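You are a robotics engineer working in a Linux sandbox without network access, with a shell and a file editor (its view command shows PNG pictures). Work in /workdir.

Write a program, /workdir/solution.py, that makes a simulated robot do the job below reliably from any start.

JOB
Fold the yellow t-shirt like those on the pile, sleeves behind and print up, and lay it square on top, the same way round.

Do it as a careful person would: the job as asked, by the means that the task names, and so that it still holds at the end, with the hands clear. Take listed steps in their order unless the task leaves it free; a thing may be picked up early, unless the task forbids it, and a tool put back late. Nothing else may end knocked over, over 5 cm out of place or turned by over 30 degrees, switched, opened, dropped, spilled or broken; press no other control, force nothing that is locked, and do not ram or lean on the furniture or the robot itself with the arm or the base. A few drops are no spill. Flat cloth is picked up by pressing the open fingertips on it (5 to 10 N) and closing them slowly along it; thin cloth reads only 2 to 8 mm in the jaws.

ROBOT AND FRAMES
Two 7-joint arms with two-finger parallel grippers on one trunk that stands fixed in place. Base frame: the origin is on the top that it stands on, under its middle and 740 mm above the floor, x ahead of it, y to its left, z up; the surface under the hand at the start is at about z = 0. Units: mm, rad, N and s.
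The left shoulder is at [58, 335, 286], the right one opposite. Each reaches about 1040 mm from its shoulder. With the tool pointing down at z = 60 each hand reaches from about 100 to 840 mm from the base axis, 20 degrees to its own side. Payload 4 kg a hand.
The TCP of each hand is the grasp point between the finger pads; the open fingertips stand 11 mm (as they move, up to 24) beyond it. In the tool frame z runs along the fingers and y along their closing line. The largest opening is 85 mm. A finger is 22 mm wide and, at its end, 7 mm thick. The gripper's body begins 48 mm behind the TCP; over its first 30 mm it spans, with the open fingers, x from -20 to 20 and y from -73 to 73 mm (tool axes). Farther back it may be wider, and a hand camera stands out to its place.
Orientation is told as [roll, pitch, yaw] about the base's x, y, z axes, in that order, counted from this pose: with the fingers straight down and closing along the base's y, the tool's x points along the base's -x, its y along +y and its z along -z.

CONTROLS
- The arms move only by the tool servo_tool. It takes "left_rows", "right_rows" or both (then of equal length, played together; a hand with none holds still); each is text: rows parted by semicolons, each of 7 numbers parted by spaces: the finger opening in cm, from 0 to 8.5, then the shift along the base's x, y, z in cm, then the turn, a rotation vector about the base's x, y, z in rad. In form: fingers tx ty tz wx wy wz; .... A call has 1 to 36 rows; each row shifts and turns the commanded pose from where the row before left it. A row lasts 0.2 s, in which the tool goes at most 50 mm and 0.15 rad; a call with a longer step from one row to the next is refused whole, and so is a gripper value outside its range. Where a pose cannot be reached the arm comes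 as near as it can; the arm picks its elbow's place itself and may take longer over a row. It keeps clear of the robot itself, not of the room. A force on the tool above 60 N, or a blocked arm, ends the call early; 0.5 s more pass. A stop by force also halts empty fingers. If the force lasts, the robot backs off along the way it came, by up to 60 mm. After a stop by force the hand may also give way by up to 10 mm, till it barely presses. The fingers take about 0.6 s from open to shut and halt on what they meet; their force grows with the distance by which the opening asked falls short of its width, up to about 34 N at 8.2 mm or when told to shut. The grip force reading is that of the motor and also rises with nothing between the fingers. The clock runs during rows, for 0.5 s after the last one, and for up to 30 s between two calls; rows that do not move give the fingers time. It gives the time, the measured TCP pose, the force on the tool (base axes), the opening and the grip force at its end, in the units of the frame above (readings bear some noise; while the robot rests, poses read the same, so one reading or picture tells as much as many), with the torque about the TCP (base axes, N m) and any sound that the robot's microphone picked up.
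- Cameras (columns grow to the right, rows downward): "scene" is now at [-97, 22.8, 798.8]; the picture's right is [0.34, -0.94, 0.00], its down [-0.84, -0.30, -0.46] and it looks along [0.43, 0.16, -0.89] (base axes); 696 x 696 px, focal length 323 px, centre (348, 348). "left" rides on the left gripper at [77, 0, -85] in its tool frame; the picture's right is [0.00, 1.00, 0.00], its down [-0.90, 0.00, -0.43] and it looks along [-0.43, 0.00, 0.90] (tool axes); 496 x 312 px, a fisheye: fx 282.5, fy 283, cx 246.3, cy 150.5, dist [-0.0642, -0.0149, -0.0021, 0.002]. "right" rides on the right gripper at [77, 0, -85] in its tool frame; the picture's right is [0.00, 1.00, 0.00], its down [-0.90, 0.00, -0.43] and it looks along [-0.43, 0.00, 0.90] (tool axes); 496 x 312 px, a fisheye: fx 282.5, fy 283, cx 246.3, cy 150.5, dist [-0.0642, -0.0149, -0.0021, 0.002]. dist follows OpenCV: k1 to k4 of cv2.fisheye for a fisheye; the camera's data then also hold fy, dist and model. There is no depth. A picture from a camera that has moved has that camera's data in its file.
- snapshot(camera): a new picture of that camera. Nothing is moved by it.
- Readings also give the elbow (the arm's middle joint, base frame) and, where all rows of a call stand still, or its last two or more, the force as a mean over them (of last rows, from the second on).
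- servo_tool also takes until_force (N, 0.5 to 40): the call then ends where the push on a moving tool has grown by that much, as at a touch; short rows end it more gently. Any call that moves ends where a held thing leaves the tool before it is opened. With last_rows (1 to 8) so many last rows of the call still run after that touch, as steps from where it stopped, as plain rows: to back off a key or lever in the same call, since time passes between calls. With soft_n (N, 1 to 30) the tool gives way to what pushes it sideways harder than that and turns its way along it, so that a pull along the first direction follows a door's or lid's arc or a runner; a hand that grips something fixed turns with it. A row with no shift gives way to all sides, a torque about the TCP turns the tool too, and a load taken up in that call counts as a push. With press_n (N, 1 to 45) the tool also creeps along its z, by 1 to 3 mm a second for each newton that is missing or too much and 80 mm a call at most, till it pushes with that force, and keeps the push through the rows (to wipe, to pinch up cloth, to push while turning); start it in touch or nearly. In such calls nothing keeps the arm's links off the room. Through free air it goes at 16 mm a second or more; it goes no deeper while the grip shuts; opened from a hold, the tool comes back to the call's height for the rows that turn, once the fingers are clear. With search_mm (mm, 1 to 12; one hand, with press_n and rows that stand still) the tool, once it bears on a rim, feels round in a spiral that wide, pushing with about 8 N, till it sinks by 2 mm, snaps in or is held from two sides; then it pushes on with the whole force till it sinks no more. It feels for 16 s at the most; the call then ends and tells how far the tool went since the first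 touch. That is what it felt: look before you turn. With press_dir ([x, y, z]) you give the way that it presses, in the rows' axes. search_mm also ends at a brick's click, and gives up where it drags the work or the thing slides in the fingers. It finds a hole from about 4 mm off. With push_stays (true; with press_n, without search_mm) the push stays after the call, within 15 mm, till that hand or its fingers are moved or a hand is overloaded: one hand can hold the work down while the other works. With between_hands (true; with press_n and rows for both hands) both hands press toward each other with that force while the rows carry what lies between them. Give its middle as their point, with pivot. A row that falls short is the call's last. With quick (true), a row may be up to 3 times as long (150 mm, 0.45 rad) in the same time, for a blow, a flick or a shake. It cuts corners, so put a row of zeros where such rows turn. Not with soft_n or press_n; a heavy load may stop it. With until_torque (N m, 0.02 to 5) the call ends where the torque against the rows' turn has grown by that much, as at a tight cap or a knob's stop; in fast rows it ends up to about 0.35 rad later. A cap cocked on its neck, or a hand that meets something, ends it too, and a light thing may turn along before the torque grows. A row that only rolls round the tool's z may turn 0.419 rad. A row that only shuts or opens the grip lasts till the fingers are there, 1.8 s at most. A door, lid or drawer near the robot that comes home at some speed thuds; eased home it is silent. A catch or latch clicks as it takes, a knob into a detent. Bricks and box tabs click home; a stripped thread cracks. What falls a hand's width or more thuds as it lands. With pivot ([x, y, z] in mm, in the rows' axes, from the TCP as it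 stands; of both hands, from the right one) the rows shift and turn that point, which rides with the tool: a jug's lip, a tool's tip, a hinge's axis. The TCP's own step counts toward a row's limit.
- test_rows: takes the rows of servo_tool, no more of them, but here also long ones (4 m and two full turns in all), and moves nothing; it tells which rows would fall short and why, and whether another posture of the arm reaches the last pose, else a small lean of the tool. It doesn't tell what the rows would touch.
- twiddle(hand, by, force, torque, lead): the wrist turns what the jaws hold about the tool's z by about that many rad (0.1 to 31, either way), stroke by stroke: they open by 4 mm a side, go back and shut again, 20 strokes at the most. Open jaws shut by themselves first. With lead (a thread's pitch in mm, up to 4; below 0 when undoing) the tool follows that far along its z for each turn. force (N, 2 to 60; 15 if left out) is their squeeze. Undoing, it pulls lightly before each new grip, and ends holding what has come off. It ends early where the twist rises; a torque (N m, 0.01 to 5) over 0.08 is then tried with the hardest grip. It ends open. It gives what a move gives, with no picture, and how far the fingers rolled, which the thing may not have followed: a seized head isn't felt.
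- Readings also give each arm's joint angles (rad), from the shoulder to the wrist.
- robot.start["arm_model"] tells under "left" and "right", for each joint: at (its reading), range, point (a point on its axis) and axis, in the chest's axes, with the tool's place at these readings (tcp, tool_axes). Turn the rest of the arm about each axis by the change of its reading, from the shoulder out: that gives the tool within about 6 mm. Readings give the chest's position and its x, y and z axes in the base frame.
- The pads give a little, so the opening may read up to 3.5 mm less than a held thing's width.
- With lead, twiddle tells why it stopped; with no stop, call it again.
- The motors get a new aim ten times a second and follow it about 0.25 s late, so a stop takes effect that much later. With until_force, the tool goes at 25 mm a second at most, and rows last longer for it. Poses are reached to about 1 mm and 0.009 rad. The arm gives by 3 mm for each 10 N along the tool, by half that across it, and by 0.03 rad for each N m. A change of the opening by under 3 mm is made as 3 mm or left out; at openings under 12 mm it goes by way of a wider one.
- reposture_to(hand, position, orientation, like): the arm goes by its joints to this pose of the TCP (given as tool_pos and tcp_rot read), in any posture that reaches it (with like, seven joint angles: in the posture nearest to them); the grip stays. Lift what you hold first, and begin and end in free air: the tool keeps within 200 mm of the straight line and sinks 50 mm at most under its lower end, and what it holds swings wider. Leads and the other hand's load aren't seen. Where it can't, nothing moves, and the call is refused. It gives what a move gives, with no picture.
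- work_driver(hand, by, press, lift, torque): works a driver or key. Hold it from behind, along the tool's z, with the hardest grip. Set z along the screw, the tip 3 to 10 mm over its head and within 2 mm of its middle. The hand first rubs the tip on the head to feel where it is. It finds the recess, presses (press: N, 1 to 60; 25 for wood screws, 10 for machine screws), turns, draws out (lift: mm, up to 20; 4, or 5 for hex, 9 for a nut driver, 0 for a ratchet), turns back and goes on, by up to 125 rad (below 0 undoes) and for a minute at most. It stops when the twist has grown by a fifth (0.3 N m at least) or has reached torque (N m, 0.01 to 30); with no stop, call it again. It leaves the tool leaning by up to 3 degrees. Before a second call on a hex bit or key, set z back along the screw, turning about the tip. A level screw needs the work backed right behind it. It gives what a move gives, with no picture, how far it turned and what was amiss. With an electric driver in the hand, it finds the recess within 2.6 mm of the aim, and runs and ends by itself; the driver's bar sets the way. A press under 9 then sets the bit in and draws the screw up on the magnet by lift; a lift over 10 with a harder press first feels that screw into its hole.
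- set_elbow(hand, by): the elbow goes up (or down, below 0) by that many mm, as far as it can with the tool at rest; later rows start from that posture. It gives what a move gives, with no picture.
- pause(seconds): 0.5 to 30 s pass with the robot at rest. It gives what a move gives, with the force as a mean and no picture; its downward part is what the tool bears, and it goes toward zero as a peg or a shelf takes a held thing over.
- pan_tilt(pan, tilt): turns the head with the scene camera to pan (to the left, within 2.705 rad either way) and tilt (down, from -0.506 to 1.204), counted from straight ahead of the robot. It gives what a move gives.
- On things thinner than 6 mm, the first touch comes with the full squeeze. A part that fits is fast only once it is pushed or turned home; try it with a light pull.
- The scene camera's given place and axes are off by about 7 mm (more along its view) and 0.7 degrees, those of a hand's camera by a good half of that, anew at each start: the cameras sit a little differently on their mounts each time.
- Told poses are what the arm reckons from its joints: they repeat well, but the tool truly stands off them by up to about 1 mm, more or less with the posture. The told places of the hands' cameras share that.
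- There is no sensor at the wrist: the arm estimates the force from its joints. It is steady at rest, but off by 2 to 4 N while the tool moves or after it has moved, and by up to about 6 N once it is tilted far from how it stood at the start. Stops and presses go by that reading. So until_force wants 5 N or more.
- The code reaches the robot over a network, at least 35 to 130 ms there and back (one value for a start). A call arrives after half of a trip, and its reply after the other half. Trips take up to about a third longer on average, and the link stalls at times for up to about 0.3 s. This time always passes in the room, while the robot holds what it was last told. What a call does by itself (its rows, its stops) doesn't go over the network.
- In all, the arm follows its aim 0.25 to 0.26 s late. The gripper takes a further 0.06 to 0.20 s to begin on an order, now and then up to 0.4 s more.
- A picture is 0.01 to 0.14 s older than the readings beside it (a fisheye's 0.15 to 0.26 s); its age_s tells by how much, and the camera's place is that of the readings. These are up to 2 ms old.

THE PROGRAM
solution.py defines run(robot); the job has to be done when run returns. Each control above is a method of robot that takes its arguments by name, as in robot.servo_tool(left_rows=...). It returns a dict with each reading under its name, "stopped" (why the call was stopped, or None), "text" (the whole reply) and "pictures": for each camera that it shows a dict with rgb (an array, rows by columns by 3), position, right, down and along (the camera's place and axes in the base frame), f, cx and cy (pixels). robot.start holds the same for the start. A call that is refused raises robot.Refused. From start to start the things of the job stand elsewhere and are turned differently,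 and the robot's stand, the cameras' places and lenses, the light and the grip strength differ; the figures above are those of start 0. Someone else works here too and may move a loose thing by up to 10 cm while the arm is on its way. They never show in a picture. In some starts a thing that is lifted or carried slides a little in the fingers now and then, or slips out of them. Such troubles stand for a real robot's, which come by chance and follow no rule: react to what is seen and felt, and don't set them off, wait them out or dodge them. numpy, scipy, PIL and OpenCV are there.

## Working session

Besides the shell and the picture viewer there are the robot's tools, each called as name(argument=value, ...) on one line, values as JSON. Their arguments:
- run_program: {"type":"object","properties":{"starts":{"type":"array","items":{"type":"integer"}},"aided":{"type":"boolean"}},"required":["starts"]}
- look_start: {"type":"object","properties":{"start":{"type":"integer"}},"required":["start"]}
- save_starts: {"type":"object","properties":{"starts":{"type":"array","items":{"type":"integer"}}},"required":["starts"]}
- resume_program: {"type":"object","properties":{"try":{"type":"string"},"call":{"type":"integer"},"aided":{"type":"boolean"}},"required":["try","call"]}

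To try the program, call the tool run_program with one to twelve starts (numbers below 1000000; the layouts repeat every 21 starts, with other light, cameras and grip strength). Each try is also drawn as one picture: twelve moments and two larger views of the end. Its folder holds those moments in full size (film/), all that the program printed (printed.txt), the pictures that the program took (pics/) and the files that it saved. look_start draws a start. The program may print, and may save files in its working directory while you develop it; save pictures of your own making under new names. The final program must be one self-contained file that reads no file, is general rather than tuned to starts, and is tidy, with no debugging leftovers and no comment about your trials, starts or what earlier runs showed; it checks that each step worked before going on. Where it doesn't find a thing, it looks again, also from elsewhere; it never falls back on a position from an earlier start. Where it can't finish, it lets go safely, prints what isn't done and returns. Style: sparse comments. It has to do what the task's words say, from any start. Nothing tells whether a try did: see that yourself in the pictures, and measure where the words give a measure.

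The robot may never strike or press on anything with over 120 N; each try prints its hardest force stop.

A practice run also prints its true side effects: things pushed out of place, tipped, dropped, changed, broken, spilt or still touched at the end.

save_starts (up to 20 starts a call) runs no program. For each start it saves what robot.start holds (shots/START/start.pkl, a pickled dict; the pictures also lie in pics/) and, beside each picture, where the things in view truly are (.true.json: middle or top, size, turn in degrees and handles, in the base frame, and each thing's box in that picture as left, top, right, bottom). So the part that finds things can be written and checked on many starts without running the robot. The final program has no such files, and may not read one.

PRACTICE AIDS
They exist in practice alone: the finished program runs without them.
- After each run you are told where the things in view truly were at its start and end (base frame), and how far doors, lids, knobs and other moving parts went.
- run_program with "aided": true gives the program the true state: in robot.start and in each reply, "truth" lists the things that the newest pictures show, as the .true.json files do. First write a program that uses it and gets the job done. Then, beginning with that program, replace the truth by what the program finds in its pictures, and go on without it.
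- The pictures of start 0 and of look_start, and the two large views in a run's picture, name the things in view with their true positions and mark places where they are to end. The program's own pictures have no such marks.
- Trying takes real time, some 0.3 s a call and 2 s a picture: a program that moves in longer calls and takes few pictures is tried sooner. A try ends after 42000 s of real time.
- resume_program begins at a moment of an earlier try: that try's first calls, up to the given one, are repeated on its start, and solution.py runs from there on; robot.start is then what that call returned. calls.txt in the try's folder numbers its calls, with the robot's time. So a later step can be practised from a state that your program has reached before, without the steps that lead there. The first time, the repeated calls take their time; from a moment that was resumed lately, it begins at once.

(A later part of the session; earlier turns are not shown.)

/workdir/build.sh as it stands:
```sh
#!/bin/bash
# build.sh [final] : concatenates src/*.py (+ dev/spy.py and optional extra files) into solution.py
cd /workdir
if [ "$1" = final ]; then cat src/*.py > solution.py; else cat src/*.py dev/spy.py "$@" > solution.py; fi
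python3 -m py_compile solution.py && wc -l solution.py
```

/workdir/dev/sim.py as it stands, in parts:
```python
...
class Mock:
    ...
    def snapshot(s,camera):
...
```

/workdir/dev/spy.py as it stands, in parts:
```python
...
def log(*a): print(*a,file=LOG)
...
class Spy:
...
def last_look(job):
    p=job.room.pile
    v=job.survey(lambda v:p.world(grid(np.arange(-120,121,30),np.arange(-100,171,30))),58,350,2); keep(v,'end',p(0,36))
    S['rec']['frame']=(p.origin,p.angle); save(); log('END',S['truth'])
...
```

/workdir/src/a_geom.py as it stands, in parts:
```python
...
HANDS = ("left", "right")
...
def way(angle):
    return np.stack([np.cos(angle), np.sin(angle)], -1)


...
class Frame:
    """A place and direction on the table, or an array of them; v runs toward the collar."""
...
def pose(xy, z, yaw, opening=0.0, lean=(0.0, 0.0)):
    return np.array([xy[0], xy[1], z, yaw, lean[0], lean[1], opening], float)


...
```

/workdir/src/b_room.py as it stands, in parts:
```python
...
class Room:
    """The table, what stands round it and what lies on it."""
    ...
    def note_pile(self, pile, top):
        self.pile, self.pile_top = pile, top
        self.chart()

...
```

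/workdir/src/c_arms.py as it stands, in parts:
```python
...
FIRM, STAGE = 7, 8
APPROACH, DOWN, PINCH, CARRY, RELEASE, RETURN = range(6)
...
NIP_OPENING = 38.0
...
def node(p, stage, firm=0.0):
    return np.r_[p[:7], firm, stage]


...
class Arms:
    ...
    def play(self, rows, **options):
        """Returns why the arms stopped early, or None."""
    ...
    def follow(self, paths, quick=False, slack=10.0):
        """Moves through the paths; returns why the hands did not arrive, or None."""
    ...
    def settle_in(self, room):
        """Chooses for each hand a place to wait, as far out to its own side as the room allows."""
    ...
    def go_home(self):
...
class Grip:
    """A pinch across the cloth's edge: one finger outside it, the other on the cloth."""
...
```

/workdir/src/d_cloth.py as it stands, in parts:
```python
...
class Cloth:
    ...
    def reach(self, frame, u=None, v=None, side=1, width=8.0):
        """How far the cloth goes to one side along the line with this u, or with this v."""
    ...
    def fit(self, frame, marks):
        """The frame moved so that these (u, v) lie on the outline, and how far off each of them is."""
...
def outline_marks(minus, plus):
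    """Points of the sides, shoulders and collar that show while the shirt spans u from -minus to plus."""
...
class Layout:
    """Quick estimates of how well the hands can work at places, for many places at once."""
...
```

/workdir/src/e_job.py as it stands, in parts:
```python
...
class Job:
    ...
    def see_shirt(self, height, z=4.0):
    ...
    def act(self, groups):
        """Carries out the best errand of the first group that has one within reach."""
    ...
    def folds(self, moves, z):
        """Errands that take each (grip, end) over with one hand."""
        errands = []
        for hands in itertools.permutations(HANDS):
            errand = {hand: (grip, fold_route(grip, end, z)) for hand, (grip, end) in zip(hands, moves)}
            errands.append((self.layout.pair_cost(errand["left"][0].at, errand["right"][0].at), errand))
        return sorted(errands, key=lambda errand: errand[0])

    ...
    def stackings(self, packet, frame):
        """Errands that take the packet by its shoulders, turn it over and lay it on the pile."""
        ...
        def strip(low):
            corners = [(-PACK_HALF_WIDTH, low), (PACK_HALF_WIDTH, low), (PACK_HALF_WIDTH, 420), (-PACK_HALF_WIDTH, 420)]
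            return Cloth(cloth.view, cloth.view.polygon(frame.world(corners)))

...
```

```bash
cd /workdir && ls runs | tail -30; ls runs/014_start5; cat runs/014_start5/log.txt | cut -c1-230 | tail -60; cat dev/show.py; cat dev/sum.py
```

```text
010_start25
011_start4
012_start0
012_start1
012_start12
012_start15
012_start16
012_start19
012_start2
012_start3
012_start4
012_start5
012_start7
012_start9
013_start15
013_start36
013_start57
013_start78
014_start0
014_start1
014_start12
014_start15
014_start16
014_start19
014_start2
014_start3
014_start4
014_start5
014_start7
014_start9
01_pile.pkl
02_shirt.pkl
03_shirt.pkl
04_shirt.pkl
05_shirt.pkl
06_shirt.pkl
07_shirt.pkl
08_shirt.pkl
09_end.pkl
calls.txt
film
film.png
log.txt
pics
printed.txt
solution.py
PLAN call 59 cpu 2.0 r [  43.3 -134.9] -> [ 330.3 -344.9] maxlean 0.35 pinchlean [-0.1 -0.2] l [131.3 -15.2] -> [ 418.  -224.9] maxlean 0.35 pinchlean [-0.2 -0.2] costs [100052.8      2.8]
PLAN call 60 cpu 1.2 l [ 418.7 -225.6] -> [226.9 315.9] maxlean 0.53 pinchlean [-0.2 -0.2] r [ 332.5 -344.8] -> [243.5 169.8] maxlean 0.40 pinchlean [0.1 0.4] costs [7.]
== YES
== fold call 60
== side_folds call 60
PLAN call 61 cpu 1.0 l [   5.8 -180.9] -> [  56.4 -111.7] maxlean 0.40 pinchlean [-0.1  0. ] r [ 220.3 -361.5] -> [ 293.5 -261.4] maxlean 0.45 pinchlean [-0.4  0.2] costs [1.4]
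  [62] t=142.8 (1080) 20q l:[  -5 -196   94] y-2.1 q7 1.5 l[-0.1  0. ] el202 w38.5 F1 r:[ 209 -378   94] y-0.3 q7 -0.3 l[-0.2  0.1] el19 w38.5 F4 
  [63] t=143.8 (1086) 2 l:[  -5 -196    9] y-2.1 q7 1.5 l[-0.1  0. ] el205 w38.5 F1 r:[ 208 -376   11] y-0.3 q7 -0.2 l[-0.4  0.3] el31 w38.5 F2 
  [64] t=145.6 (1112) 6p l:[   5 -183    4] y-2.1 q7 1.5 l[-0.1 -0. ] el207 w2.0 F7 r:[ 221 -361    9] y-0.4 q7 -0.2 l[-0.4  0.3] el35 w2.8 F6 
  [65] t=148.5 (1169) 7 l:[  57 -110   10] y-2.2 q7 1.8 l[-0.4  0.1] el249 w2.0 F2 r:[ 293 -262   12] y-0.9 q7 -0.9 l[-0.2  0. ] el25 w2.8 F4 
  [66] t=150.8 (1200) 5 l:[ 79 -81 106] y-2.2 q7 1.8 l[-0.4  0.1] el251 w24.0 F1 r:[ 316 -231  102] y-1.0 q7 -1.0 l[-0.1 -0. ] el17 w23.5 F1 
  [67] t=154.8 (1206) 16q l:[381 550 199] y0.0 q7 -0.1 l[-0.  0.] el25 w85.2 F2 r:[ 357 -582  199] y-0.0 q7 0.1 l[0. 0.] el17 w85.2 F1 
  [69] t=158.8 (1215) 8q l:[194 -69 335] y-0.0 q7 0.5 l[ 0.2 -0.5] el114 w85.2 F1 
  [71] t=162.5 (1222) 8q l:[381 549 201] y-0.0 q7 -0.0 l[0. 0.] el13 w85.2 F1 
SHIRT 06_shirt call 71 t=162.5 centre [ 258.7 -150. ] area 118 up False [[34, -102, 19], [150, 70, 10], [478, -56, 5], [354, -251, 11]] [405, -307, 3] 32.0
  fit [ 64.9 -53.7] -36.5 miss -3..5
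== side_folds call 71
PLAN call 72 cpu 0.9 r [153.2  37. ] -> [112.2 -18.4] maxlean 0.25 pinchlean [0. 0.] l [435.4 -65.7] -> [ 293.  -258.2] maxlean 0.25 pinchlean [0. 0.] costs [1.]
  [73] t=167.6 (1231) 8q l:[447 -49  91] y0.1 q7 -0.4 l[0. 0.] el88 w38.5 F1 r:[164  52  91] y-1.9 q7 -2.2 l[ 0. -0.] el57 w38.5 F3 
  [74] t=169.3 (1244) 2 l:[446 -51   6] y0.1 q7 -0.5 l[0. 0.] el87 w38.5 F1 r:[165  52   7] y-1.9 q7 -2.3 l[-0.  0.] el52 w38.5 F2 
  [75] t=171.7 (1282) 6p l:[436 -67   2] y0.2 q7 -0.5 l[0. 0.] el86 w2.8 F9 r:[154  37   3] y-2.0 q7 -2.3 l[0. 0.] el48 w3.2 F3 
  [76] t=174.7 (1330) 12 l:[ 291 -257    7] y0.6 q7 -0.8 l[0. 0.] el71 w2.8 F6 r:[112 -19  11] y-2.0 q7 -2.4 l[0. 0.] el38 w3.2 F4 
  [77] t=177.0 (1360) 5 l:[ 271 -289   98] y0.6 q7 -0.8 l[0. 0.] el60 w24.0 F1 r:[ 89 -48  99] y-2.1 q7 -2.3 l[ 0. -0.] el40 w24.0 F2 
  [78] t=181.5 (1368) 10q l:[381 551 200] y-0.0 q7 0.0 l[ 0. -0.] el7 w85.2 F1 r:[ 358 -581  199] y0.0 q7 0.1 l[-0.  0.] el8 w85.2 F2 
  [80] t=184.7 (1374) 6q r:[ 233 -108  335] y-0.0 q7 0.1 l[0. 0.] el19 w85.2 F2 
  [82] t=187.2 (1379) 6q r:[ 358 -582  200] y0.0 q7 0.1 l[0. 0.] el5 w85.2 F1 
SHIRT 07_shirt call 82 t=187.2 centre [ 223.  -180.6] area 84 up False [[39, -92, 11], [76, -33, 25], [289, -298, 35], [344, -255, 5]] [403, -305, 3] 35.0
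  fit [ 76.8 -32.3] -39.2 miss -3..4
== half_folds call 82
PLAN call 83 cpu 0.7 r [  25.4 -133.3] -> [ 304.3 -360.9] maxlean 0.35 pinchlean [-0.2 -0.2] l [112.5  -3.3] -> [ 402.8 -240.1] maxlean 0.35 pinchlean [-0.2 -0.2] costs [2.4]
  [84] t=192.0 (1388) 8q l:[97  9 94] y2.3 q7 -2.1 l[-0.1 -0.2] el55 w37.5 F2 r:[  10 -121   95] y-0.9 q7 -0.8 l[-0.2 -0.1] el110 w37.5 F2 
  [85] t=193.7 (1402) 2 l:[98  9 12] y2.3 q7 -1.9 l[-0.3 -0.3] el114 w37.5 F2 r:[  11 -121   12] y-0.9 q7 -0.9 l[-0.3 -0.2] el123 w37.5 F3 
  [86] t=195.5 (1427) 6p l:[114  -4   6] y2.3 q7 -1.9 l[-0.3 -0.3] el113 w1.2 F1 r:[  26 -133    9] y-0.9 q7 -0.9 l[-0.3 -0.2] el119 w2.0 F4 
  [87] t=199.8 (1492) 14 l:[ 403 -240   24] y1.9 q7 -1.9 l[-0.1 -0.1] el47 w1.2 F1 r:[ 303 -361   22] y1.0 q7 1.0 l[-0.1  0.1] el52 w2.0 F3 
  [88] t=201.3 (1513) 5 l:[ 432 -263  114] y1.9 q7 -1.9 l[ 0.  -0.1] el31 w24.5 F2 r:[ 335 -385  113] y1.1 q7 1.0 l[0. 0.] el30 w24.0 F2 
  [89] t=205.4 (1519) 9q l:[382 549 200] y0.0 q7 -0.0 l[ 0. -0.] el8 w85.2 F2 r:[ 358 -581  200] y0.0 q7 0.1 l[-0.  0.] el6 w85.2 F2 
  [91] t=208.9 (1526) 9q l:[ 308 -236  285] y-0.0 q7 -0.3 l[ 0.1 -0.2] el98 w85.2 F2 
  [93] t=212.7 (1533) 9q l:[383 549 201] y0.0 q7 -0.0 l[ 0. -0.] el13 w85.2 F1 
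SHIRT 08_shirt call 93 t=212.7 centre [ 307.7 -247.2] area 44 up False [[335, -339, 15], [403, -225, 11], [290, -303, 19], [345, -255, 5]] [405, -304, 2] 45.0
  [95] t=217.0 (1541) 9q r:[311 252 256] y0.0 q7 -0.3 l[0.1 0.2] el88 w85.2 F3 
  [97] t=221.0 (1549) 9q r:[ 358 -580  200] y0.0 q7 0.1 l[ 0. -0.] el9 w85.2 F2 
PILE [302.8 250.7] 186.5 match 0.85 r 46.4 off [ 3.6 37.2] 2.5
== stackings call 97
PLAN call 98 cpu 1.1 l [ 419.3 -241. ] -> [215.7 319.2] maxlean 0.56 pinchlean [-0.2 -0.2] r [ 309.8 -352. ] -> [233.4 164.3] maxlean 0.40 pinchlean [0.  0.2] costs [3.5]
  [99] t=226.4 (1560) 9q l:[ 433 -252   94] y-1.3 q7 1.1 l[-0.3 -0.3] el140 w38.0 F1 r:[ 323 -364   94] y1.0 q7 1.2 l[0.  0.2] el87 w38.0 F3 
  [100] t=227.5 (1569) 2 l:[ 434 -253   12] y-1.3 q7 1.1 l[-0.2 -0.2] el145 w38.0 F1 r:[ 324 -364   13] y1.0 q7 1.1 l[0.  0.3] el94 w38.0 F3 
  [101] t=229.8 (1619) 6p l:[ 420 -242    7] y-1.2 q7 1.0 l[-0.2 -0.3] el164 w2.0 F7 r:[ 310 -352    9] y1.0 q7 1.1 l[0.  0.2] el93 w2.5 F6 
  [102] t=233.0 (1693) 9 l:[ 313 -104  259] y-1.1 q7 0.8 l[-0.2 -0.2] el210 w2.0 F1 r:[ 213 -223  264] y0.4 q7 1.6 l[-0.1  0.4] el136 w2.5 F3 
  [104] t=236.2 (1757) 9 l:[398 265 259] y-1.3 q7 0.9 l[-0.1 -0.2] el234 w1.5 F1 r:[394 110 265] y0.7 q7 1.5 l[-0.   0.4] el189 w2.0 F2 
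  [106] t=239.4 (1831) 9 l:[254 326  72] y-1.3 q7 0.7 l[-0.3 -0.2] el257 w1.5 F2 r:[273 168  78] y0.6 q7 1.8 l[-0.   0.4] el215 w2.0 F2 
  [108] t=240.4 (1856) 1 l:[215 321  51] y-1.3 q7 0.7 l[-0.4 -0.2] el256 w1.5 F3 r:[233 164  57] y0.5 q7 1.9 l[-0.   0.4] el218 w2.0 F3 
  [110] t=242.1 (1901) 5 l:[177 314 148] y-1.2 q7 0.8 l[-0.4 -0.2] el260 w23.5 F1 r:[196 160 144] y0.5 q7 1.6 l[-0.   0.4] el202 w24.0 F2 
  [112] t=245.4 (1926) 9q l:[383 551 200] y-0.0 q7 -0.4 l[ 0. -0.] el119 w85.2 F1 r:[ 358 -582  200] y-0.0 q7 0.8 l[-0.  0.] el248 w85.2 F1 
  [113] repos left q3 -0.95 -> 0.04 
  [114] repos right q3 -1.62 -> -0.28 
  [116] t=258.9 (1948) 9q r:[233 182 234] y-0.0 q7 -0.5 l[0.2 0.5] el96 w85.2 F2 
  [118] t=261.4 (1952) 4q r:[310 318 236] y0.0 q7 -0.4 l[0.2 0.5] el109 w85.2 F3 
  [120] t=265.7 (1960) 10q r:[ 359 -579  200] y-0.0 q7 -0.1 l[-0. -0.] el25 w85.2 F4 
END {'name': 'yellow souvenir t-shirt', 'centre': [323.0, 227.0, 55.0], 'corners': [[187.0, 210.0, 50.0], [376.0, 82.0, 2.0], [409.0, 250.0, 63.0], [193.0, 344.0, 42.0]], 'top_z': 91.0, 'own_corners': [[228.0, 183.0, 43.0], [385.0
DONE t 265.7 real 1960
# show.py scale cols files... -> v/a.png (x up, y left); truth: red=hem corners, cyan=sleeve tips, white=neck; grips green(left)/magenta(right)
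import sys,pickle,cv2,numpy as np
sc=float(sys.argv[1]);cols=int(sys.argv[2]);ims=[]
for f in sys.argv[3:]:
    r=pickle.load(open(f,'rb'));im=np.zeros((560,560,3),'u1');a=r['rgb'][:,:,::-1];im[:a.shape[0],:a.shape[1]]=a
    px=lambda p:tuple(int(v) for v in np.round((np.array(p[:2])-r['low'])/r['step']))
    t=r['truth']
    if t and 'end' not in f:
        for k,p in enumerate(t['own_corners']+[t['neck']]): cv2.circle(im,px(p),5,[(0,0,255),(0,0,255),(255,255,0),(255,255,0),(255,255,255)][k],2)
    for h,at,out,end in r['marks']: cv2.line(im,px(at),px(at+out*38),(0,255,0) if h=='left' else (255,0,255),3)
    if 'frame' in r:
        o,an=r['frame'];v=np.array([np.cos(an),np.sin(an)]);u=np.array([-v[1],v[0]])
        cv2.polylines(im,[np.array([px(o+u*a+v*b) for a,b in((-92,-74),(92,-74),(92,146),(-92,146))])],True,(255,255,255),1)
    im=np.ascontiguousarray(im.transpose(1,0,2)[::-1,::-1])
    if sc<0: im=np.ascontiguousarray(im[130:430,130:430])
    im=cv2.resize(im,None,fx=abs(sc),fy=abs(sc),interpolation=cv2.INTER_AREA if abs(sc)<1 else cv2.INTER_CUBIC)
    cv2.putText(im,f.split('start')[1][:-4].replace('_shirt',''),(3,14),0,.5,(255,255,255),1);ims.append(im)
while len(ims)%cols: ims.append(ims[0]*0)
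cv2.imwrite('/workdir/v/a.png',np.vstack([np.hstack(ims[i:i+cols]) for i in range(0,len(ims),cols)]))
import sys,re,glob
ds=[f'/tmp/m_start{n}' for n in sys.argv[2:]] if sys.argv[1]=='m' else sorted(glob.glob(f'/workdir/runs/{sys.argv[1]}_start*'),key=lambda d:int(d.split('start')[1]))
for d in ds:
    o=[]
    for l in open(d+'/log.txt'):
        if l.startswith('=='): o.append({'t1':'t','t2':'T','hem':'H','can_fold':'[','YES':']','NO':'NO]','fold':'|','side_folds':'F','half_folds':'G','stackings':'S'}.get(l.split()[1],l.split()[1]))
        elif l.startswith('SHIRT') and sys.argv[1]!='m': o.append('#'+l.split()[1][:2])
        elif l.startswith('LAY') and sys.argv[1]=='m': o.append('('+l.split(':')[0][4:]+'@'+l.split('@')[1].split()[0]+')')
        elif l.startswith('PLAN call'): o.append('%.0f '%min(float(x) for x in l.split('costs')[1].strip(' []\n').split() or [0]))
        elif l.startswith('PLAN none'): o.append('x ')
        elif l.startswith('!!'): o.append('<'+' '.join(l.split()[3:])[:34]+'>')
        elif l.startswith(('Traceback','PILE not','  REFUSED')): o.append('<'+l.strip()[:24]+'>')
        elif 'ROWWARN' in l and (not o or o[-1][0]!='W'): o.append('W['+' '.join(l.split()[1:8])+']')
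        elif 'STOPPED' in l: o.append('{'+l.split()[0]+re.sub(r'stopped in row \d+ |the arm was ','',l.split('STOPPED')[1].strip())[:56]+'}')
        elif l.startswith('DONE'): o.append(' '+l.strip()[5:])
    print(d.split('start')[1],''.join(o)[:int(sys.argv[2]) if len(sys.argv)>2 and sys.argv[1]!='m' else 420])
```

```bash
cd /workdir && python3 dev/show.py -1.6 3 runs/014_start5/{01_pile,07_shirt,08_shirt}.pkl runs/014_start15/*_shirt.pkl 2>/dev/null; ls runs/014_start15; python3 dev/show.py -1.5 3 runs/014_start5/{01_pile,07_shirt,08_shirt}.pkl runs/014_start5/09_end.pkl $(ls runs/014_start15/*_shirt.pkl | tail -1) runs/014_start15/*_end.pkl; cat runs/014_start5/printed.txt; python3 - <<'E'
import pickle
r=pickle.load(open('/workdir/runs/014_start5/09_end.pkl','rb'));print(r['truth']);print(r['pile'])
E
```

```text
01_pile.pkl
02_shirt.pkl
03_shirt.pkl
04_shirt.pkl
05_shirt.pkl
06_shirt.pkl
07_shirt.pkl
08_shirt.pkl
09_end.pkl
calls.txt
film
film.png
log.txt
pics
printed.txt
solution.py
{'name': 'yellow souvenir t-shirt', 'centre': [323.0, 227.0, 55.0], 'corners': [[187.0, 210.0, 50.0], [376.0, 82.0, 2.0], [409.0, 250.0, 63.0], [193.0, 344.0, 42.0]], 'top_z': 91.0, 'own_corners': [[228.0, 183.0, 43.0], [385.0, 90.0, 2.0], [295.0, 320.0, 42.0], [312.0, 244.0, 42.0]], 'lies_open': 0.3, 'neck': [196.0, 266.0, 43.0]}
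{'name': 'folded yellow t-shirt', 'centre': [302.0, 247.0, 31.0], 'size': [189.0, 229.0, 21.0], 'yaw': 99.0, 'tilt': 0, 'foot_top_z': [21.0, 42.0]}
```

View /workdir/v/a.png

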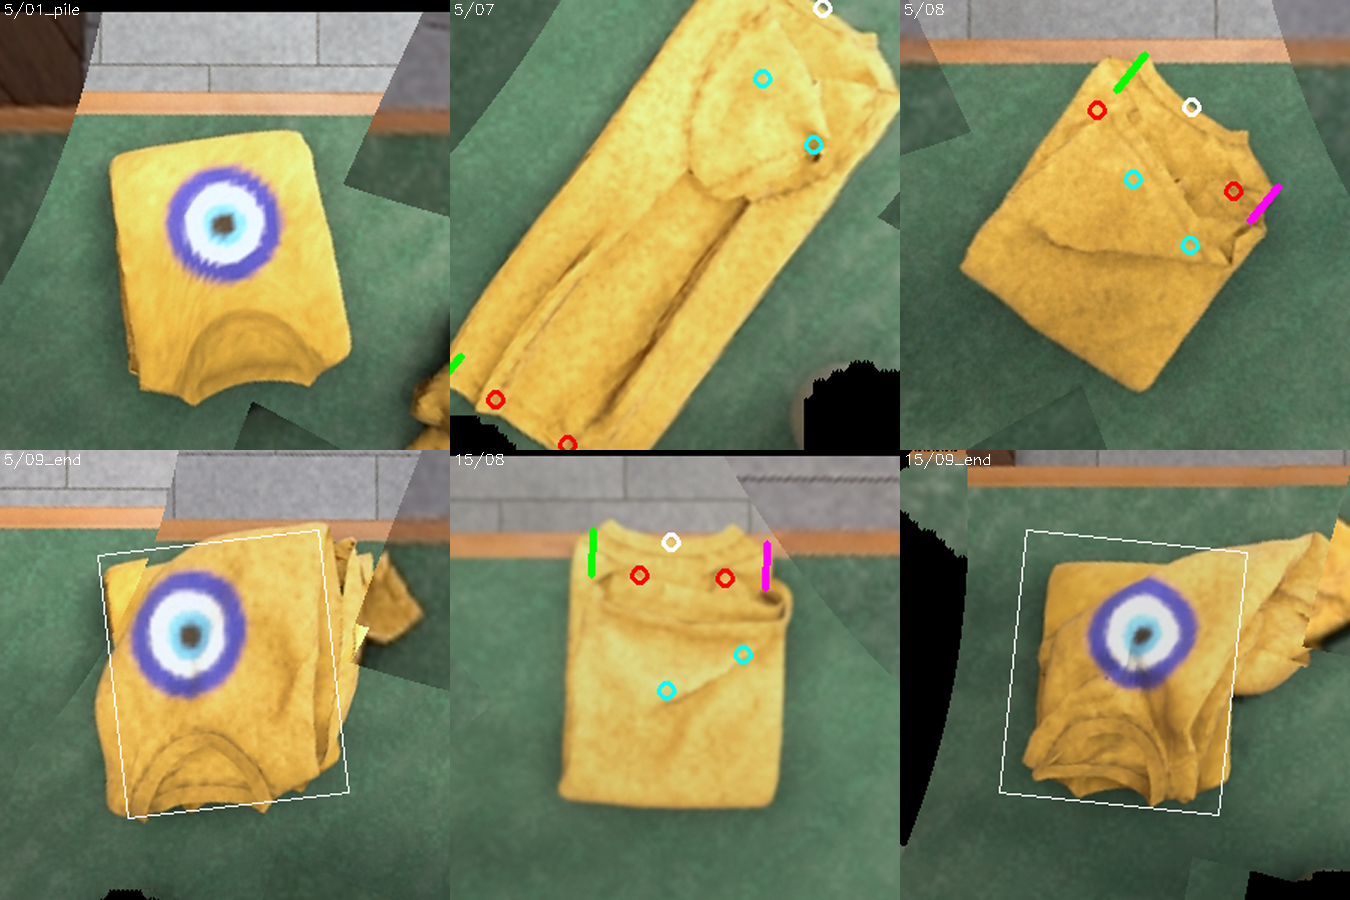

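```bash
cd /workdir && grep -v '^  \[' runs/014_start15/log.txt | cut -c1-200 | tail -22; grep -E '^  \[' runs/014_start15/log.txt | grep -E ' 6p ' | cut -c1-200; grep -h PILE runs/014_start15/log.txt | head -1; ls shots | head -30; ls runs/014_start15/pics | head -50 | tr '\n' ' '; head -c 600 runs/014_start15/calls.txt
```

```text
PLAN call 101 cpu 0.8 l [ 113.4 -127.8] -> [114.8 -51.1] maxlean 0.12 pinchlean [0. 0.] r [ 384.2 -175.4] -> [387.1 -13.3] maxlean 0.12 pinchlean [0. 0.] costs [0.3]
PLAN call 102 cpu 0.8 r [105.5 129.9] -> [104.1  55.7] maxlean 0.12 pinchlean [0. 0.] l [390.6 180. ] -> [387.3  -4.8] maxlean 0.12 pinchlean [0. 0.] costs [0.3]
PLAN call 103 cpu 0.7 r [109.9 -72.3] -> [464.9 -78.7] maxlean 0.90 pinchlean [-0.6  0.4] l [112.6  76.2] -> [467.6  69.7] maxlean 0.38 pinchlean [0.  0.4] costs [22.1]
PLAN call 104 cpu 1.1 l [470.4  68.5] -> [229.4 602.5] maxlean 0.00 pinchlean [0. 0.] r [465.6 -78.2] -> [212.8 456.7] maxlean 0.64 pinchlean [0.  0.1] costs [1.5]
== YES
== fold call 104
== side_folds call 104
PLAN call 105 cpu 0.8 l [ 113.4 -127.8] -> [114.8 -51.1] maxlean 0.12 pinchlean [0. 0.] r [ 384.2 -175.4] -> [387.1 -13.3] maxlean 0.12 pinchlean [0. 0.] costs [0.3]
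SHIRT 06_shirt call 117 t=205.9 centre [298.9  39.3] area 108 up False [[89, -47, 22], [92, 147, 11], [435, 214, 7], [386, 9, 32]] [511, -10, 2] 32.0
  fit [80.6  2.4] -1.5 miss -8..4
== side_folds call 117
PLAN call 118 cpu 0.8 r [107.9 126.4] -> [106.2  59.1] maxlean 0.12 pinchlean [0. 0.] l [390.  172.5] -> [385.6  -1.3] maxlean 0.12 pinchlean [0. 0.] costs [0.3]
SHIRT 07_shirt call 129 t=228.2 centre [292.8  -5.5] area 70 up False [[87, -41, 21], [90, 29, 21], [417, -68, 20], [387, -7, 20]] [511, -10, 2] 31.0
  fit [76.2 10. ] -2.2 miss -2..2
== half_folds call 129
PLAN call 130 cpu 2.1 r [109.  -73.4] -> [456.7 -87. ] maxlean 0.28 pinchlean [-0.1  0. ] l [113.5  54. ] -> [461.7  40.4] maxlean 0.40 pinchlean [-0.2 -0.1] costs [34.1 39.4 59.9  9.9]
SHIRT 08_shirt call 140 t=252.8 centre [398.4 -11.7] area 41 up False [[478, -54, 21], [481, 17, 17], [414, -70, 13], [384, -6, 20]] [508, -10, 2] 50.0
PILE [289.4 521.3] 174.0 match 0.85 r 45.6 off [ 4.5 37. ] 3.0
== stackings call 146
PLAN call 147 cpu 1.0 l [480.7  56.7] -> [219.9 601.7] maxlean 0.12 pinchlean [ 0.  -0.1] r [469.2 -88.2] -> [204.7 457.2] maxlean 0.64 pinchlean [0. 0.] costs [2.]
END {'name': 'yellow souvenir t-shirt', 'centre': [317.0, 461.0, 47.0], 'corners': [[175.0, 501.0, 56.0], [389.0, 271.0, 13.0], [431.0, 347.0, 18.0], [214.0, 616.0, 47.0]], 'top_z': 86.0, 'own_corners
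DONE t 297.7 real 2036
  [40] t=52.9 (211) 6p l:[164 309  11] y0.6 q7 -0.4 l[-0.6 -0.1] el34 w3.6 F4 
  [60] t=102.8 (653) 6p l:[487 357   4] y1.8 q7 -1.3 l[ 0. -0.] el71 w3.3 F5 r:[283 -18   3] y1.7 q7 1.0 l[0. 0.] el101 w2.6 F5 
  [81] t=143.7 (932) 6p l:[262 -58   2] y1.5 q7 -1.9 l[ 0. -0.] el65 w2.6 F4 r:[509  55   3] y2.6 q7 1.9 l[0. 0.] el227 w3.6 F9 
  [108] t=191.1 (1197) 6p l:[ 113 -130    3] y1.4 q7 -1.9 l[-0. -0.] el95 w2.6 F5 r:[ 384 -176    4] y-0.5 q7 -0.6 l[0. 0.] el21 w5.6 F6 
  [121] t=213.8 (1337) 6p l:[391 173   2] y0.4 q7 -0.6 l[0. 0.] el29 w4.3 F5 r:[107 129   3] y-1.5 q7 -1.8 l[0. 0.] el61 w3.3 F4 
  [133] t=238.2 (1486) 6p l:[113  53  11] y2.6 q7 -1.8 l[-0.4 -0.1] el95 w2.6 F3 r:[107 -75   5] y0.1 q7 0.1 l[-0.1  0. ] el54 w2.0 F5 
  [150] t=269.3 (1686) 6p l:[484  55   5] y2.1 q7 -1.9 l[ 0.  -0.1] el8 w3.6 F6 r:[470 -87   5] y1.0 q7 0.7 l[0. 0.] el59 w3.6 F6 
PILE [292.9 517. ] 175.0 match 0.60 r 45.0 off [ 0.5 40.8] 2.0
0
1
10
11
12
13
14
15
16
17
18
19
2
3
4
5
6
7
8
9
000_left.json 000_left.png 000_right.json 000_right.png 000_scene.json 000_scene.png 005_scene.json 005_scene.png 007_left.json 007_left.png 009_left.json 009_left.png 012_left.json 012_left.png 014_scene.json 014_scene.png 015_scene.json 015_scene.png 017_scene.json 017_scene.png 019_left.json 019_left.png 021_left.json 021_left.png 024_scene.json 024_scene.png 026_right.json 026_right.png 054_scene.json 054_scene.png 055_scene.json 055_scene.png 057_left.json 057_left.png 059_left.json 059_left.png 062_scene.json 062_scene.png 064_left.json 064_left.png 081_scene.json 081_scene.png 082_scene.json 082_scene.png 084_left.json 084_left.png 086_left.json 086_left.png 088_scene.json 088_scene.png 1 4.1 s servo_tool
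2 8.0 s reposture_to
3 11.1 s reposture_to
4 11.2 s snapshot
5 13.3 s servo_tool
6 13.4 s snapshot
7 15.4 s servo_tool
8 15.5 s snapshot
9 17.6 s servo_tool
10 17.7 s snapshot
11 20.2 s servo_tool
12 20.7 s snapshot
13 25.7 s snapshot
14 27.9 s servo_tool
15 28.0 s snapshot
16 30.8 s servo_tool
17 30.8 s snapshot
18 32.8 s servo_tool
19 32.9 s snapshot
20 34.7 s servo_tool
21 35.2 s snapshot
22 38.8 s servo_tool
23 38.9 s snapshot
24 41.6 s servo_tool
25 42.4 s test_rows
26 42.6 s test_rows
27 42.8 s test_rows
28 43.2 s test_rows
29 43.3 s test_rows
30 43.5 s test_rows
31 43
```

```bash
mkdir -p /workdir/dev && cd /workdir && cat > dev/res.py <<'E'

# ---- resume harness: RES=(start, pile centre xy, pile angle deg, scene shift)
def resumed_job(robot,start,pile,angle,shift):
    now=robot.start; st=pickle.load(open(f'/workdir/shots/{start}/start.pkl','rb'))
    robot.start=st; job=Job(robot); a=job.arms
    o=robot.pause(seconds=0.5); a.reading=o; a.opening={h:min(o[h+'_width'],85.) for h in HANDS}
    job.scene_shift[:2]=shift
    job.room=Room([dict(p,position=p['position']+job.scene_shift) for p in job.scenes])
    an=np.radians(angle); job.room.note_pile(Frame(np.array(pile)-36*way(an),an),42); job.layout=Layout(job.room); a.settle_in(job.room)
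    return job
SN={'k':0}
def snap(arms,tag,hands=HANDS):
    SN['k']+=1
    arms.robot.pause(seconds=0.5) if tag.endswith('+') else None
    for h in hands:
        p=arms.robot.snapshot(camera=h)['pictures'][h]; cv2.imwrite(f"s{SN['k']:02d}_{tag.strip('+')}_{h[0]}.png",p['rgb'][:,:,::-1])
def run(robot):
    try: experiment(Spy(robot))
    except Exception as e: log(traceback.format_exc()); print('CRASH',repr(e)[:200])
    log('DONE t',S['t'],'real',round(time.time()-T0))
E
grep ROOM runs/014_start15/log.txt runs/014_start5/log.txt
cat > dev/x1.py <<'E'
def carry_out(arms, paths):
    def part(*stages):
        return {hand: path[1:][np.isin(path[1:, STAGE], stages)] for hand, path in paths.items()}
    arms.follow(part(APPROACH), quick=True); arms.follow(part(DOWN), slack=14)
    snap(arms,'down')
    rows = {}
    for hand, path in part(PINCH).items():
        shift = (path[-1, :2] - part(DOWN)[hand][-1, :2]) / 60
        rows[hand] = [[NIP_OPENING / 10, 0, 0, 0, 0, 0, 0]] * 4
        rows[hand] += [[NIP_OPENING / 10 * left, *shift, 0, 0, 0, 0] for left in np.linspace(1,0,7)[1:]]
    arms.play(rows, press_n=10, press_dir=[0, 0, -1]); snap(arms,'shut')
    c=part(CARRY); n=len(c['left'])
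    arms.follow({h:p[:1] for h,p in c.items()}); snap(arms,'up'); 
    arms.follow({h:p[1:n//2+1] for h,p in c.items()}); snap(arms,'mid',['scene'])
    arms.follow({h:p[n//2+1:] for h,p in c.items()}); snap(arms,'end')
    r=part(RELEASE)
    arms.follow({h:p[:1] for h,p in r.items()}); snap(arms,'open')
    arms.follow({h:p[1:] for h,p in r.items()}); snap(arms,'off')
    arms.follow(part(RETURN), quick=True); arms.go_home()
def release(xy, z, turn, out, lean=(0.0, 0.0)):
    if S.get('plain'):
        return [node(pose(xy, z + 2, turn, 30, lean), RELEASE, 3), node(pose(xy, z + 3, turn, 30, lean), RELEASE, 3),
            node(pose(xy, z + 10, turn, 30, lean), RELEASE, 1), node(pose(xy, z + 90, turn, 30), RELEASE)]
    return [node(pose(xy + out * 6, z + 2, turn, 24, lean), RELEASE, 3),
            node(pose(xy + out * 12, z + 3, turn, 24, lean), RELEASE, 3),
            node(pose(xy + out * 50, z + 6, turn, 24, lean), RELEASE, 1),
            node(pose(xy + out * 52, z + 90, turn, 24), RELEASE)]
def experiment(robot):
    job=resumed_job(robot,15,(285,518),177,SHIFT)
    cloth=job.see_shirt(450); frame,_=cloth.fit(Frame((76.2,10),np.radians(-2.2)),outline_marks(92,92))
    moves=[]
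    for side in (-1, 1):
        u = cloth.reach(frame, v=45, side=side) - side * 22
        grip = Grip(frame(u, cloth.reach(frame, u=u, side=-1)), -frame.v, skew=0.0)
        moves.append((grip, frame(u, 418)))
    S['plain']=1; job.act([job.folds(moves,16)]); S['plain']=0
    packet=job.see_shirt(400,12)
    e=job.stackings(packet,frame); S['film']=0
    job.act([e]); last_look(job)
E
```

```text
runs/014_start15/log.txt:ROOM [838. 148. 342. 500.] [0 0 0 1] shift [25. 10.  0.] home [358.3 581.2] [ 450. -330.] cpu 7.5
runs/014_start5/log.txt:ROOM [574. 200. 590. 444.] [0 0 0 1] shift [7.5 5.  0. ] home [381.9 550.2] [ 358.3 -581.2] cpu 6.7
```

```bash
cd /workdir && sed -i 's/SHIFT)/(25,10))/' dev/x1.py && ./build.sh dev/res.py dev/x1.py
```

```text
1561 solution.py
```

resume_program(try="014_start15", call=129, aided=true)

```text
start 15: the program ran to its end; ended at 305 s after 63 calls; force stops 0; side effects: none; picture: runs/015_start15/film.png
truly, at the start (base frame, mm): yellow souvenir t-shirt middle [256.0, 249.0, 26.0], its own corners (two of the hem, then the upper outer ends) [[237.0, 252.0, 1.0], [282.0, 203.0, 1.0], [311.0, 172.0, 5.0], [176.0, 308.0, 1.0]], the middle of its top edge [280.0, 137.0, 1.0], 24% lying open; folded yellow t-shirt middle [288.0, 517.0, 31.0], turned 87.0 degrees; folded yellow t-shirt middle [289.0, 529.0, 10.0], turned 84.0 degrees
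truly, at the end (base frame, mm): yellow souvenir t-shirt middle [367.0, 445.0, 33.0], its own corners (two of the hem, then the upper outer ends) [[191.0, 467.0, 68.0], [203.0, 551.0, 53.0], [390.0, 357.0, 16.0], [414.0, 421.0, 27.0]], the middle of its top edge [494.0, 335.0, 2.0], 41% lying open; folded yellow t-shirt middle [288.0, 517.0, 31.0], turned 87.0 degrees; folded yellow t-shirt middle [289.0, 529.0, 10.0], turned 84.0 degrees
```

```bash
cd /workdir && cut -c1-190 runs/015_start15/log.txt | grep -v 'w85' ; ls runs/015_start15/*.png | tr '\n' ' '; cat > dev/snaps.py <<'E'
# snaps.py cols scale files... : crops of hand pictures round the fingers
import sys,cv2,numpy as np
cols=int(sys.argv[1]);sc=float(sys.argv[2]);ims=[]
for f in sys.argv[3:]:
    a=cv2.imread(f)
    a=cv2.resize(a[130:560,130:696],(300,230),interpolation=cv2.INTER_AREA) if a.shape[0]>400 else a[82:312,96:396]
    a=cv2.resize(a,None,fx=sc,fy=sc,interpolation=cv2.INTER_CUBIC); cv2.putText(a,f.split('start')[1][:-4],(3,14),0,.5,(255,255,255),1); ims.append(a)
while len(ims)%cols: ims.append(ims[0]*0)
cv2.imwrite('/workdir/v/a.png',np.vstack([np.hstack(ims[i:i+cols]) for i in range(0,len(ims),cols)]))
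E
python3 dev/snaps.py 5 1.0 runs/015_start15/s0[1-7]*_l.png runs/015_start15/s04* runs/015_start15/s0[1-7]*_r.png
```

```text
SHIRT 01_shirt call 5 t=239.8 centre [293.8  -7.6] area 70 up False [[87, -41, 21], [90, 29, 21], [417, -68, 20], [387, -7, 20]] [511, -10, 2] 31.0
  fit [78.8 11.2] -2.8 miss -2..3
PLAN call 6 cpu 0.7 r [108.4 -68.4] -> [492.4 -87.5] maxlean 0.28 pinchlean [0. 0.] l [113.7  48.9] -> [498.3  29.8] maxlean 0.56 pinchlean [-0.4 -0.2] costs [39.8 11.8]
  [7] t=244.8 (856) 9q l:[ 96  50 101] y3.0 q7 -1.8 l[-0.4 -0.3] el37 w38.3 F1 r:[ 89 -66  90] y0.1 q7 -0.2 l[ 0. -0.] el51 w38.3 F2 
  [8] t=245.8 (861) 2 l:[95 50 21] y3.0 q7 -1.5 l[-0.5 -0.3] el99 w38.3 F1 r:[ 90 -68   7] y0.1 q7 -0.4 l[-0. -0.] el35 w38.3 F2 
  [11] t=248.6 (895) 10p l:[111  50  11] y2.9 q7 -1.5 l[-0.5 -0.2] el92 w2.0 F9 r:[108 -69   5] y0.1 q7 -0.4 l[0. 0.] el34 w5.3 F11 
  [14] t=250.9 (924) 2 l:[141  47  83] y2.8 q7 -1.8 l[-0.2 -0.3] el32 w2.0 F2 r:[135 -72  81] y0.2 q7 0.2 l[-0.1  0.1] el81 w2.6 F1 
  [17] t=254.2 (962) 8 l:[353  36 158] y2.3 q7 -1.9 l[-0.1 -0.1] el22 w2.0 F1 r:[348 -80 157] y0.8 q7 0.8 l[-0.1  0.2] el110 w2.6 F2 
  [19] t=256.5 (988) 6 l:[498  30  17] y2.1 q7 -1.7 l[-0.1 -0.1] el30 w2.0 F1 r:[493 -87  19] y1.0 q7 0.9 l[-0.1  0.2] el126 w2.6 F2 
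  [22] t=258.0 (1006) 1 l:[498  30  22] y2.1 q7 -1.7 l[-0.1 -0.1] el30 w30.0 F1 r:[492 -87  23] y1.0 q7 0.9 l[-0.1  0.2] el125 w29.7 F3 
  [25] t=260.3 (1026) 4 l:[499  29 108] y2.1 q7 -1.7 l[ 0.  -0.2] el21 w30.0 F1 r:[492 -88 108] y1.0 q7 0.8 l[-0.   0.1] el99 w29.7 F2 
  [29] repos left q3 0.39 -> 0.02 
SHIRT 02_shirt call 33 t=271.9 centre [414.8 -10. ] area 38 up False [[524, -56, 3], [524, 12, 14], [417, -67, 14], [383, -5, 19]] [506, -8, 2] 46.0
== stackings call 33
PLAN call 34 cpu 1.0 l [481.9  58.5] -> [229.1 592.6] maxlean 0.12 pinchlean [ 0.  -0.1] r [480.5 -84.6] -> [221.6 449.7] maxlean 0.64 pinchlean [0. 0.] costs [4.3]
  [35] t=277.0 (1051) 6q l:[499  59  92] y2.1 q7 -2.0 l[-0.  -0.1] el19 w38.0 F0 r:[499 -86  90] y1.0 q7 0.8 l[-0. -0.] el69 w38.0 F2 
  [36] t=278.0 (1056) 2 l:[501  58   8] y2.1 q7 -1.9 l[-0.  -0.1] el19 w38.3 F1 r:[500 -85   8] y1.0 q7 0.7 l[-0. -0.] el69 w38.3 F6 
  [39] t=280.8 (1097) 10p l:[486  57   5] y2.1 q7 -1.9 l[ 0.  -0.1] el18 w2.3 F9 r:[484 -84   9] y1.0 q7 0.7 l[0. 0.] el68 w5.3 F9 
  [42] t=282.1 (1119) 2 l:[452  62  47] y2.1 q7 -1.9 l[-0.  -0.1] el18 w2.3 F1 r:[451 -84  46] y1.0 q7 0.7 l[-0.  0.] el69 w5.0 F1 
  [45] t=286.4 (1171) 14 l:[393 409 242] y1.3 q7 -1.2 l[-0. -0.] el10 w2.3 F2 r:[388 267 245] y0.4 q7 0.3 l[-0.   0.2] el60 w5.0 F3 
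  [47] t=290.0 (1220) 10 l:[230 594  52] y0.5 q7 -0.1 l[0. 0.] el43 w2.3 F1 r:[222 450  56] y0.1 q7 0.0 l[-0.   0.4] el50 w5.0 F3 
  [50] t=292.2 (1246) 1 l:[223 593  52] y0.5 q7 -0.1 l[-0. -0.] el43 w24.4 F1 r:[215 450  57] y0.1 q7 0.0 l[-0.   0.4] el50 w23.8 F2 
  [53] t=294.0 (1264) 4 l:[177 595 140] y0.3 q7 -0.2 l[0. 0.] el25 w24.4 F1 r:[169 452 146] y0.0 q7 0.0 l[-0.1  0.4] el50 w23.8 F1 
  [63] repos left q3 0.32 -> 0.02 
END {'name': 'yellow souvenir t-shirt', 'centre': [367.0, 445.0, 33.0], 'corners': [[188.0, 443.0, 49.0], [468.0, 287.0, 2.0], [544.0, 397.0, 6.0], [205.0, 590.0, 53.0]], 'top_z': 94.0, 'own
DONE t 303.6 real 1284
runs/015_start15/film.png runs/015_start15/s01_down_l.png runs/015_start15/s01_down_r.png runs/015_start15/s02_shut_l.png runs/015_start15/s02_shut_r.png runs/015_start15/s03_up_l.png runs/015_start15/s03_up_r.png runs/015_start15/s04_mid_s.png runs/015_start15/s05_end_l.png runs/015_start15/s05_end_r.png runs/015_start15/s06_open_l.png runs/015_start15/s06_open_r.png runs/015_start15/s07_off_l.png runs/015_start15/s07_off_r.png runs/015_start15/s08_down_l.png runs/015_start15/s08_down_r.png runs/015_start15/s09_shut_l.png runs/015_start15/s09_shut_r.png runs/015_start15/s10_up_l.png runs/015_start15/s10_up_r.png runs/015_start15/s11_mid_s.png runs/015_start15/s12_end_l.png runs/015_start15/s12_end_r.png runs/015_start15/s13_open_l.png runs/015_start15/s13_open_r.png runs/015_start15/s14_off_l.png runs/015_start15/s14_off_r.png 
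```

View /workdir/v/a.png

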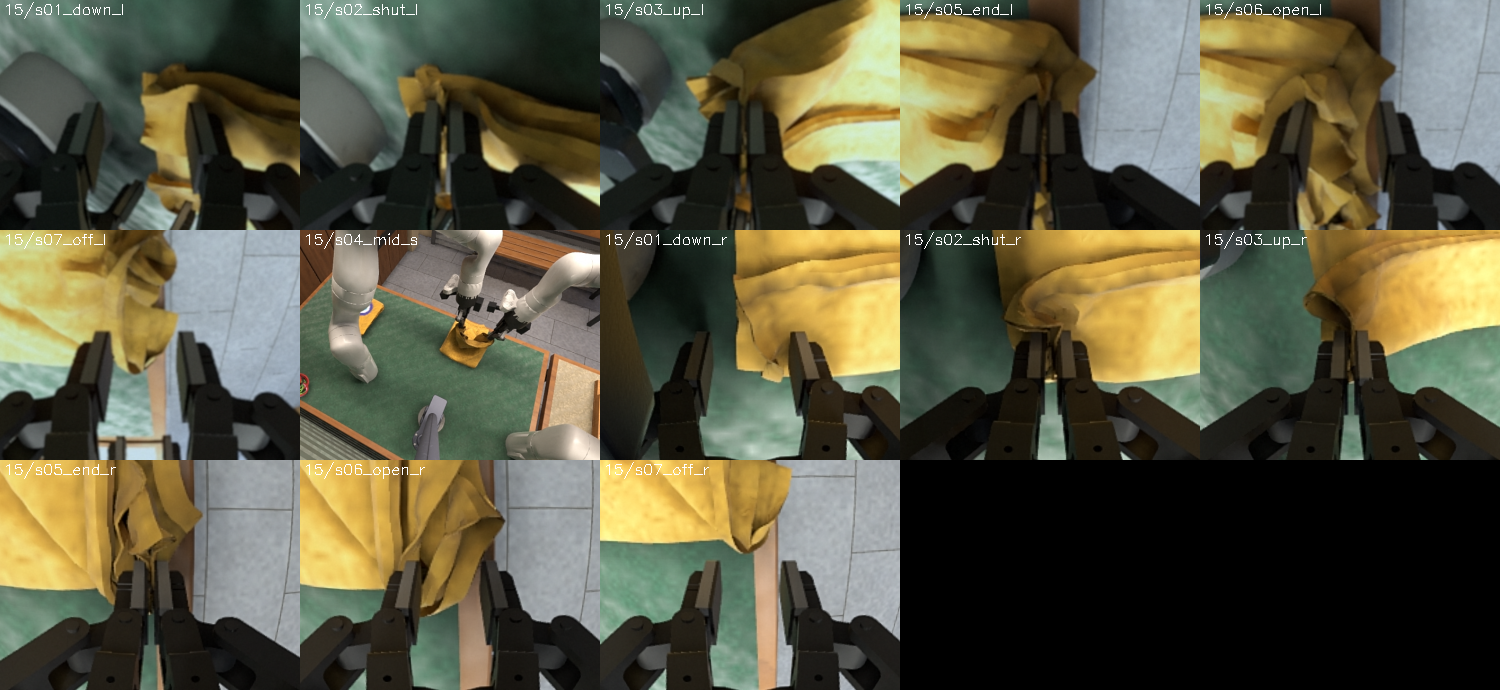

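```bash
cd /workdir && python3 dev/show.py -1.5 3 runs/015_start15/0*.pkl && cp v/a.png v/b.png; python3 dev/snaps.py 5 1.0 runs/015_start15/s0[89]*_l.png runs/015_start15/s1[0-4]*_l.png runs/015_start15/s11* runs/015_start15/s0[89]*_r.png runs/015_start15/s1[0-4]*_r.png; python3 -c "
import cv2,numpy as np
a=cv2.imread('/workdir/v/a.png');b=cv2.imread('/workdir/v/b.png');b=np.pad(b,((0,0),(0,a.shape[1]-b.shape[1]),(0,0)));cv2.imwrite('/workdir/v/a.png',np.vstack([b,a]))"
```

```text
(no output)
```

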